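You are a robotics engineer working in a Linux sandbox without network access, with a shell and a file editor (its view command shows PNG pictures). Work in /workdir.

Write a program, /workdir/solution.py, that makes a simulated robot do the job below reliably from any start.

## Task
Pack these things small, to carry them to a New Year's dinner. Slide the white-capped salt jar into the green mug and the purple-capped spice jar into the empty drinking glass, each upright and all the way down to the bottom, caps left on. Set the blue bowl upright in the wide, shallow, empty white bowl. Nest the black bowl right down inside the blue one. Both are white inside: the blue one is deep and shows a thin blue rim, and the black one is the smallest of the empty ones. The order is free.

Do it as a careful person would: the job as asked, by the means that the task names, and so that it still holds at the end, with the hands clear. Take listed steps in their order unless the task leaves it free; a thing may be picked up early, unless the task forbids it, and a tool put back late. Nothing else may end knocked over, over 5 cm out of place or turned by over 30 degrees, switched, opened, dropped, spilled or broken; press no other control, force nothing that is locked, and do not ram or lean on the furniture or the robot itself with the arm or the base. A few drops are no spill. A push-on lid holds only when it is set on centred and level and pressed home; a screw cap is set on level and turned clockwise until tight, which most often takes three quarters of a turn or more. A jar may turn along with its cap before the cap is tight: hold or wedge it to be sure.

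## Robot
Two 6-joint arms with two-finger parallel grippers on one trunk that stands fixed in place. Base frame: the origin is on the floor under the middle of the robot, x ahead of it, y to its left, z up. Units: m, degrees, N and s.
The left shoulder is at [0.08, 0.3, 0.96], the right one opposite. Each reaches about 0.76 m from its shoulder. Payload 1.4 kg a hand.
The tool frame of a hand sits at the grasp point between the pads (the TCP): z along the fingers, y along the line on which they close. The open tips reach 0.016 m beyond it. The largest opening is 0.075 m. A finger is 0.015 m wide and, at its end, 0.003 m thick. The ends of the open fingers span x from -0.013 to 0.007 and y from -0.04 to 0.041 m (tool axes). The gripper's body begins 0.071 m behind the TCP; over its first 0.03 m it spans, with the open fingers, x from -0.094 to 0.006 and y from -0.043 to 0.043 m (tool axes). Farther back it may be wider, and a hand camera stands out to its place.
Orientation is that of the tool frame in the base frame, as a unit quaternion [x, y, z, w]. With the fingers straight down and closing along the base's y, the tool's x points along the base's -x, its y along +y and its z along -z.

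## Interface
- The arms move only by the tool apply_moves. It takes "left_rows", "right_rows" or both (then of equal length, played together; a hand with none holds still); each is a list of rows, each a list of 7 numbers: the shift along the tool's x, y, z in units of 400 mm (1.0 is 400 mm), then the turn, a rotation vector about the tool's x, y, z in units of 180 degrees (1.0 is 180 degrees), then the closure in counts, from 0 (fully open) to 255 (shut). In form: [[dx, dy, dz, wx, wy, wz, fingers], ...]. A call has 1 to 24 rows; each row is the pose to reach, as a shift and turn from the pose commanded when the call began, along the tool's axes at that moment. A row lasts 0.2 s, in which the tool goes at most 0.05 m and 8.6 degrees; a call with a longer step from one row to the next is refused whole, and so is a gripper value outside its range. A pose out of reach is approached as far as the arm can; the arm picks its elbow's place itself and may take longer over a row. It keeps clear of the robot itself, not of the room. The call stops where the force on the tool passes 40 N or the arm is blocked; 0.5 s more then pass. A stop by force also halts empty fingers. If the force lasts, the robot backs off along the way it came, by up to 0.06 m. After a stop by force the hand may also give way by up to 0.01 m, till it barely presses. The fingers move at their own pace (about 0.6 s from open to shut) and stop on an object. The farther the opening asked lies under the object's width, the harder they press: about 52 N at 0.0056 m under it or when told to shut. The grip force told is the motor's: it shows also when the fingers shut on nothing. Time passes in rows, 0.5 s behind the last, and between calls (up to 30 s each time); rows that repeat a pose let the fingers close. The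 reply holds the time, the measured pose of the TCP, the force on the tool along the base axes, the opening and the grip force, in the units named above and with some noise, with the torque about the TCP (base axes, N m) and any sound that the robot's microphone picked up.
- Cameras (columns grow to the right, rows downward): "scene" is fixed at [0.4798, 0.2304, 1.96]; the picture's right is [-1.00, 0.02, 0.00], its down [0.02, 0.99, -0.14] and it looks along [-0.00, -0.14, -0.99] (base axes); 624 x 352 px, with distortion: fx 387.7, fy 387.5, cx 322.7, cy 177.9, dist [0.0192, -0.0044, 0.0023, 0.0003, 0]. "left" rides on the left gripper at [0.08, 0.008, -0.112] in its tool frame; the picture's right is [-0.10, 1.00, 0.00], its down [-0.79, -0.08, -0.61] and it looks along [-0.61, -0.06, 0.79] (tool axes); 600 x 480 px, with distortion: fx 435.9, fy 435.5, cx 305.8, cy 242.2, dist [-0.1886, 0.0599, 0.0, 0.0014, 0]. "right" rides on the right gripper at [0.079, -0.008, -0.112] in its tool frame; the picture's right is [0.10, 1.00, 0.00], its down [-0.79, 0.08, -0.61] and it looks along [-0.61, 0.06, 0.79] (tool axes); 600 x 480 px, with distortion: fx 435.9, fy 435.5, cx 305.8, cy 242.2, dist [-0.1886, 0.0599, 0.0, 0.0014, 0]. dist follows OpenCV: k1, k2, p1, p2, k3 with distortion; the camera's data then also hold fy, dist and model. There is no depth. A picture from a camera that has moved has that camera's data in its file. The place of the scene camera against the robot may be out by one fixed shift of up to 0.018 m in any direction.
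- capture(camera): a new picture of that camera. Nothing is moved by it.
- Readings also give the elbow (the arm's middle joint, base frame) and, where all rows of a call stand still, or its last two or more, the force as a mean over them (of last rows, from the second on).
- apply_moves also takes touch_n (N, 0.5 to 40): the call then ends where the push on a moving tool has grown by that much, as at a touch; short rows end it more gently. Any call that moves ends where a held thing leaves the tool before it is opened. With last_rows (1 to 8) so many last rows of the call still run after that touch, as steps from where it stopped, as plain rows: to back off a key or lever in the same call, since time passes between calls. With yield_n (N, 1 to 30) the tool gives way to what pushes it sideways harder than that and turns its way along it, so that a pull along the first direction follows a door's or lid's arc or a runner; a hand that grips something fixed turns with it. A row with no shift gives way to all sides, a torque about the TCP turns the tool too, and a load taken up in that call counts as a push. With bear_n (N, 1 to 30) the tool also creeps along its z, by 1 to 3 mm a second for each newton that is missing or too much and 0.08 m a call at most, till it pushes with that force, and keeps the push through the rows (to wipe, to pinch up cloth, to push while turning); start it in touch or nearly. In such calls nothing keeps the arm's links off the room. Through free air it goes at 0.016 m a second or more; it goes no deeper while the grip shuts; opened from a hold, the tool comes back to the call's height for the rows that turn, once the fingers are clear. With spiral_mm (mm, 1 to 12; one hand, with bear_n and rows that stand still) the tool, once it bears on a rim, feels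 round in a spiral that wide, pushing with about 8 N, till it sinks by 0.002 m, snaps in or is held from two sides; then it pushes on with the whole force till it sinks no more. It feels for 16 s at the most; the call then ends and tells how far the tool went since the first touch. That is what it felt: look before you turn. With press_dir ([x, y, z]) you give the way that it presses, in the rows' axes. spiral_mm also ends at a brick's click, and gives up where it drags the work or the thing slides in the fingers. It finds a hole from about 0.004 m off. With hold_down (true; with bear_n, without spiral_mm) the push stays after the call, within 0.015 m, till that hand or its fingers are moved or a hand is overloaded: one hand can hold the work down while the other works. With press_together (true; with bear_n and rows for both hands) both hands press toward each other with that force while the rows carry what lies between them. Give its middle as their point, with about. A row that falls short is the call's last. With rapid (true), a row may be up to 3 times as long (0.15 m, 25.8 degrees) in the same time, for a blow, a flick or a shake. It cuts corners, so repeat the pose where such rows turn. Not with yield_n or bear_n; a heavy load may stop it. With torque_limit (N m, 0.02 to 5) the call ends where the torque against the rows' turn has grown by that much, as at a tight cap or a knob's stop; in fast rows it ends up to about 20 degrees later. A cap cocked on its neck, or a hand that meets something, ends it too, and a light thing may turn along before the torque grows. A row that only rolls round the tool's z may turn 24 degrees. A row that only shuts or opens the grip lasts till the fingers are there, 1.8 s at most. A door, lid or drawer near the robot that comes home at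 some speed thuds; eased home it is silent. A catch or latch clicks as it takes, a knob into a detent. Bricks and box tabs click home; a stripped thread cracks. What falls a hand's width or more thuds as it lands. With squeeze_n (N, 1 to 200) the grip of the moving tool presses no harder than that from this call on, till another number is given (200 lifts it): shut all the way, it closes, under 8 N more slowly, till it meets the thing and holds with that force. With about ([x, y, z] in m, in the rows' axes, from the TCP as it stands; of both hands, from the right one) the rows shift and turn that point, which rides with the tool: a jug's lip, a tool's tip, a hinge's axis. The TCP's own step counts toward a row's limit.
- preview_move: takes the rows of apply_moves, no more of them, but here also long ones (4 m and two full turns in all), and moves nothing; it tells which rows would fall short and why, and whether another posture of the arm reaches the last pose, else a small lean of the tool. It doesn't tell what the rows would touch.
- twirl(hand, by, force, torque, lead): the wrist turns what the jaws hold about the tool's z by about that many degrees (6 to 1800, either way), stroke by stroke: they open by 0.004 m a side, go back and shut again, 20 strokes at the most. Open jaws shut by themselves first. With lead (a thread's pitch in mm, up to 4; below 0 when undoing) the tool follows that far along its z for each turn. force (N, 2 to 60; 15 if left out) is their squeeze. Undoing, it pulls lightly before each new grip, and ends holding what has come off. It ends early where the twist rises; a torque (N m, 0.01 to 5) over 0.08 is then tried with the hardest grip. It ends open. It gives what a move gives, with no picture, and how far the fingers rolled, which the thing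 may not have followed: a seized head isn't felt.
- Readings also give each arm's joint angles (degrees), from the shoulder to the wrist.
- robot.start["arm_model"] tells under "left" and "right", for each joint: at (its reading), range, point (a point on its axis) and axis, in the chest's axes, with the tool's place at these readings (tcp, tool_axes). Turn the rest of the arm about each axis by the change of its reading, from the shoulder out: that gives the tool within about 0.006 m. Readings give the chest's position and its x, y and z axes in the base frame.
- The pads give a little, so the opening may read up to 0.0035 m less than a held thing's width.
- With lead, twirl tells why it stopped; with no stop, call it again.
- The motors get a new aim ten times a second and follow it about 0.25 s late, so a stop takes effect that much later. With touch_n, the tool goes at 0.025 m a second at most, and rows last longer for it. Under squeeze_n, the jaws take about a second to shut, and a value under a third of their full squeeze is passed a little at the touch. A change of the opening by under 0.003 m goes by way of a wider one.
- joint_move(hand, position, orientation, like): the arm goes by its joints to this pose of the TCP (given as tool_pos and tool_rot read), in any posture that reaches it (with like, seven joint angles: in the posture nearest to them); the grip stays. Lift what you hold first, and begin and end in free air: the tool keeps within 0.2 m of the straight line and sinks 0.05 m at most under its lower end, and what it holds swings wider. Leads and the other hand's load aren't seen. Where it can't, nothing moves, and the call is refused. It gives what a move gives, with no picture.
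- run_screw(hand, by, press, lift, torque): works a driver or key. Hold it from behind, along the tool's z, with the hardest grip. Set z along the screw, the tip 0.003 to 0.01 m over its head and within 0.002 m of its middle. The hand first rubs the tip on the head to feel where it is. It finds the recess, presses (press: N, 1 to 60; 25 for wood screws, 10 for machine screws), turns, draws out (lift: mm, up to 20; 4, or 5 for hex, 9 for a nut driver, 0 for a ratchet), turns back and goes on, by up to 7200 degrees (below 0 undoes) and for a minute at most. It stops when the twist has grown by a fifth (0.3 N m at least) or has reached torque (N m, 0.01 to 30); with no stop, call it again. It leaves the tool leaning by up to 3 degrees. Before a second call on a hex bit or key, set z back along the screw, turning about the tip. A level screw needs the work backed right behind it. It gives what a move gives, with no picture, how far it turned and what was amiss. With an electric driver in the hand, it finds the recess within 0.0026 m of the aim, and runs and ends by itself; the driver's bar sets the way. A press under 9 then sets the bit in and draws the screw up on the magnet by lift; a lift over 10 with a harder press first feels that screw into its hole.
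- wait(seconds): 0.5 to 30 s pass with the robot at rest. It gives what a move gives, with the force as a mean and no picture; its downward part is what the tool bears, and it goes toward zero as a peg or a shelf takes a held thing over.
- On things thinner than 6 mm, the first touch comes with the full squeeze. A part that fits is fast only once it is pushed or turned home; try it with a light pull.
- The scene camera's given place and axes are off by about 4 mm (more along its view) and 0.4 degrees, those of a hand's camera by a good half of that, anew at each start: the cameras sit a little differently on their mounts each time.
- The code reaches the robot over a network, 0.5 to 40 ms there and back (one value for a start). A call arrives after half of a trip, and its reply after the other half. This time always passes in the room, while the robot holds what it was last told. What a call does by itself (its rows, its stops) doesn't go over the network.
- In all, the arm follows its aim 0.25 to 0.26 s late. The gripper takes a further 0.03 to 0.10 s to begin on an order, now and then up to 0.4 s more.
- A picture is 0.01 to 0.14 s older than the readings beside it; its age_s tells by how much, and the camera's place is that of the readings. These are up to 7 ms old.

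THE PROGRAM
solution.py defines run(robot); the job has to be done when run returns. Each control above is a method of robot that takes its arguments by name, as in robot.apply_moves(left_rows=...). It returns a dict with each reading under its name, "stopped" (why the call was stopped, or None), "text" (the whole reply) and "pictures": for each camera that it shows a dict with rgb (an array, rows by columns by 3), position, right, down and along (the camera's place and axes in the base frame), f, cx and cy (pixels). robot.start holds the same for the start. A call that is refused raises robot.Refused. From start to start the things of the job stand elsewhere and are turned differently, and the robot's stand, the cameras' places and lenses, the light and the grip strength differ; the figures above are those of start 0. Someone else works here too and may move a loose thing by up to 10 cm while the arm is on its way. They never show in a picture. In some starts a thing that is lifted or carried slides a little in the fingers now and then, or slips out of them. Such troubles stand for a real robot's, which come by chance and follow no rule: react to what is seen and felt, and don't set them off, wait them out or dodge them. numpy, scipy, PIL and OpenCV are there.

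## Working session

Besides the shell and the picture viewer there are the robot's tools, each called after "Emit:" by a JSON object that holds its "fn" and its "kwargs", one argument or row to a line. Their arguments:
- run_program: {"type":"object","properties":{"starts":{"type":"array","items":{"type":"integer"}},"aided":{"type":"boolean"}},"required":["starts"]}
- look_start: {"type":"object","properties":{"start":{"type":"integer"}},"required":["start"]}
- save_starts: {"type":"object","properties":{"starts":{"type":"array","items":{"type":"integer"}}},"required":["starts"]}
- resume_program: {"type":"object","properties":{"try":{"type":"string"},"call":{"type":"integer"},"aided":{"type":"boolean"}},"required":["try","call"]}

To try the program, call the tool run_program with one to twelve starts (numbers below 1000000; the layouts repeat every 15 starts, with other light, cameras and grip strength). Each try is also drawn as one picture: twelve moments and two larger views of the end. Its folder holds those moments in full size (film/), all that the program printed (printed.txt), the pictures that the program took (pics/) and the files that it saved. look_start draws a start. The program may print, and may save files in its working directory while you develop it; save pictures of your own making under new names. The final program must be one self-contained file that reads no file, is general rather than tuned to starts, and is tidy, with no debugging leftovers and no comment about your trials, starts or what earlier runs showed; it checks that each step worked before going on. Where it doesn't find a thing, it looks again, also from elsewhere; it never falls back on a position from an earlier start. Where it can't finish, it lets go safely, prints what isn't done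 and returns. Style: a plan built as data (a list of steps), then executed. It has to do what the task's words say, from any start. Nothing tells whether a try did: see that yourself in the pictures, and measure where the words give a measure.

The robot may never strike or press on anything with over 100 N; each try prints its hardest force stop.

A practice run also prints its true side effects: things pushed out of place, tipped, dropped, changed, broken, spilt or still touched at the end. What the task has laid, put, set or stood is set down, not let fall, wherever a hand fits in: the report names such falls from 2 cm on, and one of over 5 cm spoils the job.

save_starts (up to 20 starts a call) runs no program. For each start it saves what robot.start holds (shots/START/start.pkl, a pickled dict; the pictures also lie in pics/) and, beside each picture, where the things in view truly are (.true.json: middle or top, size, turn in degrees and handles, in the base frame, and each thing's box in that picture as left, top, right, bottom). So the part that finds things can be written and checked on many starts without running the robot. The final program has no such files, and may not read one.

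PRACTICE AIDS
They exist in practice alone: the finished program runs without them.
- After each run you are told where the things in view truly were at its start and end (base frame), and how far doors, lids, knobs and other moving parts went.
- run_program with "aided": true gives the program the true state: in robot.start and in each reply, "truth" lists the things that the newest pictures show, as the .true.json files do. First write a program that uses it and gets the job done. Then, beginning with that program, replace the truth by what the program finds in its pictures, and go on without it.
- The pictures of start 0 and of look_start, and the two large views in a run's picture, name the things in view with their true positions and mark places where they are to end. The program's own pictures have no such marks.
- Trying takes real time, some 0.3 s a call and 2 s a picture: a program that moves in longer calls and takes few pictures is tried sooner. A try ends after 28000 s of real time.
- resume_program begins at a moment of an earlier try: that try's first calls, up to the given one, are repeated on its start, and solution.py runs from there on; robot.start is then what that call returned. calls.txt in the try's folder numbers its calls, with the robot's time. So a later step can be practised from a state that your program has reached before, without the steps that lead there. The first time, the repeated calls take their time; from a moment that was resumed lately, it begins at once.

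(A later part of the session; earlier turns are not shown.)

Emit:
{"fn": "run_program", "kwargs": {
  "starts": [45,46,47,52],
  "aided": true
}}

```text
start 45: the program ran to its end; ended at 584 s after 414 calls; force stops 0; side effects: none; picture: runs/020_start45/film.png
truly, at the start (base frame, m): coarse salt jar middle [0.665, -0.14, 0.954], turned -90.0 degrees; mug middle [0.7, 0.095, 0.961], turned -161.0 degrees; garlic powder jar middle [0.665, 0.231, 0.957], turned -162.0 degrees; tumbler middle [0.645, 0.337, 0.96], turned -78.0 degrees; noodle bowl middle [0.505, -0.168, 0.956], turned -72.0 degrees; pasta bowl middle [0.489, 0.086, 0.936], turned -180.0 degrees; cereal bowl middle [0.487, 0.357, 0.948], turned -95.0 degrees; oven mode dial middle [0.367, -0.58, 0.812], turned to 0.0 degrees (shut 0.0, open 270.0); top drawer middle [0.628, -0.199, 0.784], slid to 0.0 (shut 0.0, open 0.475); garlic powder cap middle [0.665, 0.231, 0.995], turned -162.0 degrees; pan cupboard door middle [0.429, 0.291, 0.513], turned to 0.0 degrees (shut 0.0, open 108.0); teaspoon middle [0.545, -0.591, 0.921], turned -90.0 degrees; coarse salt cap middle [0.665, -0.14, 0.989], turned -90.0 degrees; second drawer middle [0.628, -0.199, 0.639], slid to 0.0 (shut 0.0, open 0.475); black pepper jar middle [0.725, -0.215, 0.957], turned -70.0 degrees; rear left burner knob middle [0.719, -0.443, 0.925], turned to 0.0 degrees (shut 0.0, open 150.0)
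truly, at the end (base frame, m): coarse salt jar middle [0.719, 0.099, 0.961], turned -106.0 degrees; mug middle [0.702, 0.096, 0.961], turned -161.0 degrees; tumbler middle [0.645, 0.337, 0.96], turned -78.0 degrees; noodle bowl middle [0.487, 0.089, 0.963], turned -43.0 degrees; pasta bowl middle [0.489, 0.086, 0.936], turned -180.0 degrees; cereal bowl middle [0.488, 0.088, 0.973], turned -135.0 degrees; oven mode dial middle [0.367, -0.58, 0.812], turned to 0.0 degrees (shut 0.0, open 270.0); teaspoon middle [0.545, -0.591, 0.921], turned -90.0 degrees
truly, parts that move: oven mode dial turns from 0 (shut) to 270 (open) degrees: 0 at the start, 0 to 0 on the way, 0 at the end; top drawer slides from 0 (shut) to 475 (open) mm: 0 at the start, 0 to 0 on the way, 0 at the end; pan cupboard door turns from 0 (shut) to 108 (open) degrees: 0 at the start, 0 to 0 on the way, 0 at the end; second drawer slides from 0 (shut) to 475 (open) mm: 0 at the start, 0 to 0 on the way, 0 at the end; rear left burner knob turns from 0 (shut) to 150 (open) degrees: 0 at the start, 0 to 0 on the way, 0 at the end; pepper mill crank turns from 0 (shut) to 360 (open) degrees: 0 at the start, 0 to 0 on the way, 0 at the end; kitchen scale tare button slides from 0 (shut) to 2 (open) mm: -0 at the start, -0 to -0 on the way, -0 at the end; front left burner knob turns from 0 (shut) to 150 (open) degrees: 0 at the start, 0 to 0 on the way, 0 at the end
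test topple spice
test topple salt

start 46: the program ran to its end; ended at 881 s after 552 calls; force stops 0; side effects: none; picture: runs/020_start46/film.png
truly, at the start (base frame, m): coarse salt jar middle [0.665, -0.09, 0.954], turned -90.0 degrees; mug middle [0.733, 0.039, 0.961], turned 47.0 degrees; garlic powder jar middle [0.703, 0.242, 0.957], turned 118.0 degrees; tumbler middle [0.659, 0.507, 0.96], turned -89.0 degrees; noodle bowl middle [0.495, -0.076, 0.956], turned -84.0 degrees; pasta bowl middle [0.507, 0.168, 0.936], turned 85.0 degrees; cereal bowl middle [0.5, 0.472, 0.948], turned -140.0 degrees; top drawer middle [0.628, -0.149, 0.784], slid to 0.0 (shut 0.0, open 0.475); pan cupboard door middle [0.429, 0.341, 0.513], turned to 0.0 degrees (shut 0.0, open 108.0); garlic powder cap middle [0.703, 0.242, 0.995], turned 118.0 degrees; coarse salt cap middle [0.665, -0.09, 0.989], turned -90.0 degrees; second drawer middle [0.628, -0.149, 0.639], slid to 0.0 (shut 0.0, open 0.475); black pepper jar middle [0.725, -0.165, 0.957], turned -70.0 degrees
truly, at the end (base frame, m): coarse salt jar middle [0.732, 0.028, 0.961], turned -78.0 degrees; mug middle [0.738, 0.039, 0.961], turned 45.0 degrees; garlic powder jar middle [0.585, 0.397, 0.934], turned 155.0 degrees; tumbler middle [0.659, 0.507, 0.96], turned -89.0 degrees; noodle bowl middle [0.504, 0.162, 0.963], turned -57.0 degrees; pasta bowl middle [0.507, 0.168, 0.936], turned 85.0 degrees; cereal bowl middle [0.502, 0.16, 0.972], turned 179.0 degrees; teaspoon middle [0.545, -0.541, 0.921], turned -90.0 degrees; rice glass middle [0.54, -0.65, 0.96], turned -90.0 degrees; garlic powder cap middle [0.602, 0.431, 0.934], turned 155.0 degrees
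truly, parts that move: top drawer slides from 0 (shut) to 475 (open) mm: 0 at the start, 0 to 0 on the way, 0 at the end; pan cupboard door turns from 0 (shut) to 108 (open) degrees: 0 at the start, 0 to 0 on the way, 0 at the end; second drawer slides from 0 (shut) to 475 (open) mm: 0 at the start, 0 to 0 on the way, 0 at the end; oven mode dial turns from 0 (shut) to 270 (open) degrees: 0 at the start, 0 to 0 on the way, 0 at the end; pepper mill crank turns from 0 (shut) to 360 (open) degrees: 0 at the start, 0 to 0 on the way, 0 at the end; rear left burner knob turns from 0 (shut) to 150 (open) degrees: 0 at the start, 0 to 0 on the way, 0 at the end; kitchen scale tare button slides from 0 (shut) to 2 (open) mm: -0 at the start, -0 to -0 on the way, -0 at the end; front left burner knob turns from 0 (shut) to 150 (open) degrees: 0 at the start, 0 to 0 on the way, 0 at the end
test topple spice
the blue bowl has moved
test topple salt
Not done: the spice jar isn't seen in the drinking glass.

start 47: the program ran to its end; ended at 770 s after 503 calls; force stops 0; side effects: garlic jar/cap on the floor; garlic jar broken; spilled 8 ml or g; garlic jar/cap was pushed out of place; something was spilt; picture: runs/020_start47/film.png
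truly, at the start (base frame, m): coarse salt jar middle [0.665, -0.29, 0.954], turned -90.0 degrees; mug middle [0.714, -0.156, 0.961], turned -159.0 degrees; garlic powder jar middle [0.704, 0.131, 0.957], turned -4.0 degrees; tumbler middle [0.635, 0.268, 0.96], turned -2.0 degrees; noodle bowl middle [0.52, -0.37, 0.956], turned 89.0 degrees; pasta bowl middle [0.497, -0.101, 0.936], turned -84.0 degrees; cereal bowl middle [0.469, 0.215, 0.948], turned 168.0 degrees; top drawer middle [0.628, -0.349, 0.784], slid to 0.0 (shut 0.0, open 0.475); coarse salt cap middle [0.665, -0.29, 0.989], turned -90.0 degrees; second drawer middle [0.628, -0.349, 0.639], slid to 0.0 (shut 0.0, open 0.475); pan cupboard door middle [0.429, 0.141, 0.513], turned to 0.0 degrees (shut 0.0, open 108.0); black pepper jar middle [0.725, -0.365, 0.957], turned -70.0 degrees; black pepper cap middle [0.725, -0.365, 0.995], turned -70.0 degrees; garlic powder cap middle [0.704, 0.131, 0.995], turned -4.0 degrees
truly, at the end (base frame, m): coarse salt jar middle [0.739, -0.147, 0.961], turned -159.0 degrees; mug middle [0.716, -0.156, 0.961], turned -158.0 degrees; tumbler middle [0.635, 0.268, 0.96], turned -2.0 degrees; noodle bowl middle [0.497, -0.103, 0.963], turned 121.0 degrees; pasta bowl middle [0.497, -0.101, 0.936], turned -84.0 degrees; cereal bowl middle [0.498, -0.104, 0.972], turned 141.0 degrees
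truly, parts that move: top drawer slides from 0 (shut) to 475 (open) mm: 0 at the start, 0 to 0 on the way, 0 at the end; second drawer slides from 0 (shut) to 475 (open) mm: 0 at the start, 0 to 0 on the way, 0 at the end; pan cupboard door turns from 0 (shut) to 108 (open) degrees: 0 at the start, 0 to 0 on the way, 0 at the end; rear left burner knob turns from 0 (shut) to 150 (open) degrees: 0 at the start, 0 to 0 on the way, 0 at the end; pepper mill crank turns from 0 (shut) to 360 (open) degrees: 0 at the start, 0 to 0 on the way, 0 at the end; kitchen scale tare button slides from 0 (shut) to 2 (open) mm: -0 at the start, -0 to -0 on the way, -0 at the end; oven mode dial turns from 0 (shut) to 270 (open) degrees: 0 at the start, 0 to 0 on the way, 0 at the end; front left burner knob turns from 0 (shut) to 150 (open) degrees: 0 at the start, 0 to 0 on the way, 0 at the end
test topple spice
right arm: the salt jar has slipped out
test topple salt
Not done: the spice jar isn't seen in the drinking glass.

start 52: the program ran to its end; ended at 509 s after 327 calls; force stops 0; side effects: none; picture: runs/020_start52/film.png
truly, at the start (base frame, m): coarse salt jar middle [0.615, -0.09, 0.954], turned -90.0 degrees; mug middle [0.687, 0.036, 0.961], turned 136.0 degrees; garlic powder jar middle [0.657, 0.209, 0.957], turned -126.0 degrees; tumbler middle [0.6, 0.41, 0.96], turned -90.0 degrees; noodle bowl middle [0.458, -0.129, 0.956], turned -173.0 degrees; pasta bowl middle [0.48, 0.16, 0.936], turned -90.0 degrees; cereal bowl middle [0.453, 0.466, 0.948], turned 174.0 degrees; oven mode dial middle [0.317, -0.53, 0.812], turned to 0.0 degrees (shut 0.0, open 270.0); teaspoon middle [0.495, -0.541, 0.921], turned -90.0 degrees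; rice glass middle [0.49, -0.65, 0.96], turned -90.0 degrees; top drawer middle [0.578, -0.149, 0.784], slid to 0.0 (shut 0.0, open 0.475); rear left burner knob middle [0.669, -0.393, 0.925], turned to 0.0 degrees (shut 0.0, open 150.0); pan cupboard door middle [0.379, 0.341, 0.513], turned to 0.0 degrees (shut 0.0, open 108.0); front left burner knob middle [0.669, -0.493, 0.925], turned to 0.0 degrees (shut 0.0, open 150.0); garlic powder cap middle [0.657, 0.209, 0.995], turned -126.0 degrees; second drawer middle [0.578, -0.149, 0.639], slid to 0.0 (shut 0.0, open 0.475)
truly, at the end (base frame, m): coarse salt jar middle [0.789, 0.014, 0.961], turned 167.0 degrees; mug middle [0.773, 0.032, 0.961], turned 130.0 degrees; garlic powder jar middle [0.494, 0.317, 0.934], turned -92.0 degrees; tumbler middle [0.6, 0.41, 0.96], turned -90.0 degrees; noodle bowl middle [0.479, 0.161, 0.963], turned -142.0 degrees; pasta bowl middle [0.48, 0.16, 0.936], turned -90.0 degrees; cereal bowl middle [0.48, 0.159, 0.973], turned 130.0 degrees; oven mode dial middle [0.317, -0.53, 0.812], turned to 0.0 degrees (shut 0.0, open 270.0); teaspoon middle [0.495, -0.541, 0.921], turned -90.0 degrees; rice glass middle [0.49, -0.65, 0.96], turned -90.0 degrees; garlic powder cap middle [0.532, 0.315, 0.934], turned -92.0 degrees
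truly, parts that move: oven mode dial turns from 0 (shut) to 270 (open) degrees: 0 at the start, 0 to 0 on the way, 0 at the end; top drawer slides from 0 (shut) to 475 (open) mm: 0 at the start, 0 to 0 on the way, 0 at the end; rear left burner knob turns from 0 (shut) to 150 (open) degrees: 0 at the start, 0 to 0 on the way, 0 at the end; pan cupboard door turns from 0 (shut) to 108 (open) degrees: 0 at the start, 0 to 0 on the way, 0 at the end; front left burner knob turns from 0 (shut) to 150 (open) degrees: 0 at the start, 0 to 0 on the way, 0 at the end; second drawer slides from 0 (shut) to 475 (open) mm: 0 at the start, 0 to 0 on the way, 0 at the end; pepper mill crank turns from 0 (shut) to 360 (open) degrees: 0 at the start, 0 to 0 on the way, 0 at the end; kitchen scale tare button slides from 0 (shut) to 2 (open) mm: -0 at the start, -0 to -0 on the way, -0 at the end
test topple spice
test topple salt
Not done: the spice jar isn't seen in the drinking glass.
```

```bash
cd /workdir; for s in 45 46 47 52; do echo "=== $s"; grep -E "MOVE (spice|salt)|TROUBLE|== DROP|^   foot (spice|salt)" runs/020_start$s/debug.txt | sed -E 's/array//g; s/ +/ /g' | cut -c1-130 | uniq -w 24 | head -24; done
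```

```text
=== 45
MOVE spice ('left', 'merit', 23, 'pitch', 54, 'glass', ([0.64, 0.34, 0.93]), ([0., 0., 1.]))
== DROP spice [0.54 0.5 0.91] 141.22485334722867
== TROUBLE test topple spice
 foot spice UNSEEN (([539., 500., 914.]), 'tilt', 0.0, 'in', None, ['5/30', '1/111'])
 foot spice UNSEEN (([571.2, 484. , 936.5]), 'tilt', 91.3, 'in', None, ['51/93', '56/129'])
 foot spice (([572.5, 485.1, 933.9]), 'tilt', 90.2, 'in', None, ['50/93', '106/196'])
MOVE spice ('left', 'merit', 8, 'pitch', 50, None, ([0.67, 0.23, 0.91]), ([0., 0., 1.]))
 foot spice (([662.5, 228.1, 912.5]), 'tilt', 0.0, 'in', None, ['34/36', '85/109'])
MOVE spice ('left', 'merit', 22, 'pitch', 51, 'glass', ([0.65, 0.34, 0.93]), ([0., 0., 1.]))
 foot spice (([648.1, 338.5, 924.6]), 'tilt', 0.0, 'in', 'glass', ['41/48', '77/109'])
MOVE salt ('right', 'merit', 22, 'pitch', 60, None, ([ 0.45, -0.21, 0.91]), ([0., 0., 1.]))
== DROP salt [ 0.5 -0.34 0.91] 346.52156709162716
== TROUBLE test topple salt
 foot salt (([ 438.7, -328.9, 915.2]), 'tilt', 0.1, 'in', None, ['24/26', '83/97'])
MOVE salt ('left', 'merit', 21, 'pitch', 78, 'mug', ([0.72, 0.1 , 0.92]), ([0., 0., 1.]))
 foot salt (([718.3, 100.9, 920. ]), 'tilt', 0.0, 'in', 'mug', ['30/30', '49/49'])
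=== 46
MOVE spice ('left', 'merit', 20, 'pitch', 72, 'glass', ([0.66, 0.5 , 0.93]), ([0., 0., 1.]))
== DROP spice [0.58 0.38 0.91] 66.69504940656437
== TROUBLE test topple spice
 foot spice UNSEEN (([583.9, 380. , 914. ]), 'tilt', 0.0, 'in', None, ['0/26', '27/111'])
 foot spice UNSEEN (([569.2, 345. , 933.3]), 'tilt', 69.8, 'in', None, ['43/93', '3/6'])
== TROUBLE the blue bowl has moved
MOVE salt ('right', 'merit', 13, 'pitch', 63, None, ([ 0.46, -0.13, 0.91]), ([0., 0., 1.]))
== DROP salt [ 0.56 -0.25 0.91] 271.5022788190692
== TROUBLE test topple salt
 foot salt (([ 562.5, -189.4, 915.5]), 'tilt', 0.0, 'in', None, ['30/32', '98/102'])
MOVE salt ('right', 'merit', 13, 'pitch', 39, None, ([ 0.46, -0.13, 0.91]), ([0., 0., 1.]))
 foot salt (([ 455.1, -129.7, 915. ]), 'tilt', 0.1, 'in', None, ['48/48', '90/105'])
MOVE salt ('right', 'merit', 12, 'pitch', 84, 'mug', ([0.73, 0.02, 0.92]), ([0., 0., 1.]))
 foot salt (([737.3, 19.6, 919.9]), 'tilt', 0.0, 'in', 'mug', ['27/27', '42/42'])
 foot spice UNSEEN (([569.1, 351.4, 934.9]), 'tilt', 92.4, 'in', None, ['35/83', '54/104'])
 foot spice UNSEEN (([573.9, 347.7, 937.9]), 'tilt', 92.6, 'in', None, ['43/85', '0/0'])
 foot spice UNSEEN (([568.4, 350.4, 937.7]), 'tilt', 92.5, 'in', None, ['36/83', '52/102'])
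 foot spice UNSEEN (([573.6, 348.2, 937.6]), 'tilt', 93.0, 'in', None, ['41/83', '0/0'])
 foot spice UNSEEN (([566.7, 350.3, 937.5]), 'tilt', 92.3, 'in', None, ['38/84', '57/108'])
 foot spice UNSEEN (([570. , 348.5, 936.3]), 'tilt', 90.4, 'in', None, ['42/85', '40/82'])
 foot spice UNSEEN (([568.5, 350.7, 937. ]), 'tilt', 92.1, 'in', None, ['36/83', '53/103'])
 foot spice UNSEEN (([573.6, 348.2, 936.9]), 'tilt', 92.6, 'in', None, ['43/85', '0/0'])
 foot spice UNSEEN (([568.6, 350.6, 936.5]), 'tilt', 92.1, 'in', None, ['35/83', '62/110'])
 foot spice UNSEEN (([573.1, 347.5, 937.6]), 'tilt', 92.0, 'in', None, ['43/86', '0/0'])
=== 47
MOVE spice ('left', 'merit', 25, 'pitch', 69, 'glass', ([0.64, 0.27, 0.93]), ([0., 0., 1.]))
== DROP spice [0.57 0.47 0.91] 65.92883995637699
== TROUBLE test topple spice
 foot spice UNSEEN (([565.6, 470. , 914. ]), 'tilt', 0.0, 'in', None, ['0/40', '0/109'])
MOVE salt ('right', 'merit', 20, 'pitch', 72, 'mug', ([ 0.74, -0.15, 0.92]), ([0., 0., 1.]))
== TROUBLE right arm: the salt jar has slipped out
 foot salt (([ 671.7, -285.9, 912.6]), 'tilt', 0.0, 'in', None, ['28/28', '95/105'])
MOVE salt ('right', 'merit', 20, 'pitch', 69, 'mug', ([ 0.74, -0.15, 0.92]), ([0., 0., 1.]))
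== DROP salt [ 0.57 -0.34 0.91] 239.26267155081638
== TROUBLE test topple salt
 foot salt (([ 602.6, -281.7, 911.9]), 'tilt', 0.1, 'in', None, ['28/28', '79/95'])
MOVE salt ('right', 'merit', 19, 'pitch', 69, 'mug', ([ 0.74, -0.15, 0.92]), ([0., 0., 1.]))
 foot salt (([ 745.2, -142.9, 920.9]), 'tilt', 0.0, 'in', 'mug', ['28/28', '48/48'])
 foot spice UNSEEN (([565.6, 470. , 914. ]), 'tilt', 0.0, 'in', None, ['0/40', '0/108'])
== TROUBLE Not done: the spice jar isn't seen in the drinking glass.
=== 52
MOVE spice ('left', 'merit', 24, 'pitch', 60, 'glass', ([0.59, 0.41, 0.93]), ([0., 0., 1.]))
== DROP spice [0.48 0.32 0.91] 358.1675645746397
== TROUBLE test topple spice
 foot spice (([446.8, 320.8, 932.6]), 'tilt', 89.9, 'in', None, ['70/93', '0/0'])
MOVE spice ('left', 'merit', 3, 'pitch', 90, None, ([0.67, 0.25, 0.93]), ([-0.34, -0.94, 0. ]))
MOVE salt ('left', 'merit', 5, 'pitch', 69, None, ([ 0.4 , -0.17, 0.91]), ([0., 0., 1.]))
== DROP salt [ 0.46 -0.04 0.91] 195.1728583335533
== TROUBLE test topple salt
 foot salt (([529.8, -26.2, 913.7]), 'tilt', 0.0, 'in', None, ['28/28', '71/91'])
MOVE salt ('right', 'merit', 5, 'pitch', 42, None, ([ 0.4 , -0.17, 0.91]), ([0., 0., 1.]))
 foot salt (([ 396.8, -174.8, 914.7]), 'tilt', 0.0, 'in', None, ['27/27', '80/106'])
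MOVE salt ('left', 'merit', 5, 'pitch', 84, 'mug', ([0.78, 0.02, 0.92]), ([0., 0., 1.]))
 foot salt (([784. , 15.5, 920.5]), 'tilt', 0.0, 'in', 'mug', ['27/27', '42/42'])
MOVE spice ('left', 'merit', 1, 'pitch', 100, None, ([ 0.39, -0.17, 0.91]), ([0., 0., 1.]))
== TROUBLE Not done: the spice jar isn't seen in the drinking glass.
```

```bash
cd /workdir && ls && ls dev src && wc -l src/*.py
```

```text
dev
pics
runs
shots
solution.py
src
start0
view
dev:
build.py
cal1.py
cal2.py
cases.py
common.py
d1.py
d2.py
e1.py
e2.py
e3.py
e4.py
ed.py
fake.py
fake2.py
feas.py
feas2.py
fing.py
harness.py
hooks.py
kin.py
mont.py
mv0.py
prof.py
replay.py
s.sh
src_bak1
src_bak2
src_bak3
t_14.py
t_a4.py
t_again.py
t_again2.py
t_again3.py
t_det.py
t_edge.py
t_fing.py
t_glass.py
t_glass2.py
t_held.py
t_hollow.py
t_imp.py
t_imp0.py
t_lost.py
t_lost0.py
t_lost2.py
t_lying.py
t_mc.py
t_mem.py
t_moved.py
t_pep.py
t_plan.py
t_play.py
t_pull.py
t_route.py
t_salt.py
t_score.py
t_track.py
t_truth.py
vis0.py
x1.py
x2.py
x3.py
x4.py
x5.py
x6.py
x7.py

src:
p1_base.py
p2_vision.py
p3_hand.py
p4_room.py
p5_plan.py
p6_job.py
  208 src/p1_base.py
  612 src/p2_vision.py
  250 src/p3_hand.py
  291 src/p4_room.py
  252 src/p5_plan.py
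  333 src/p6_job.py
 1946 total
```

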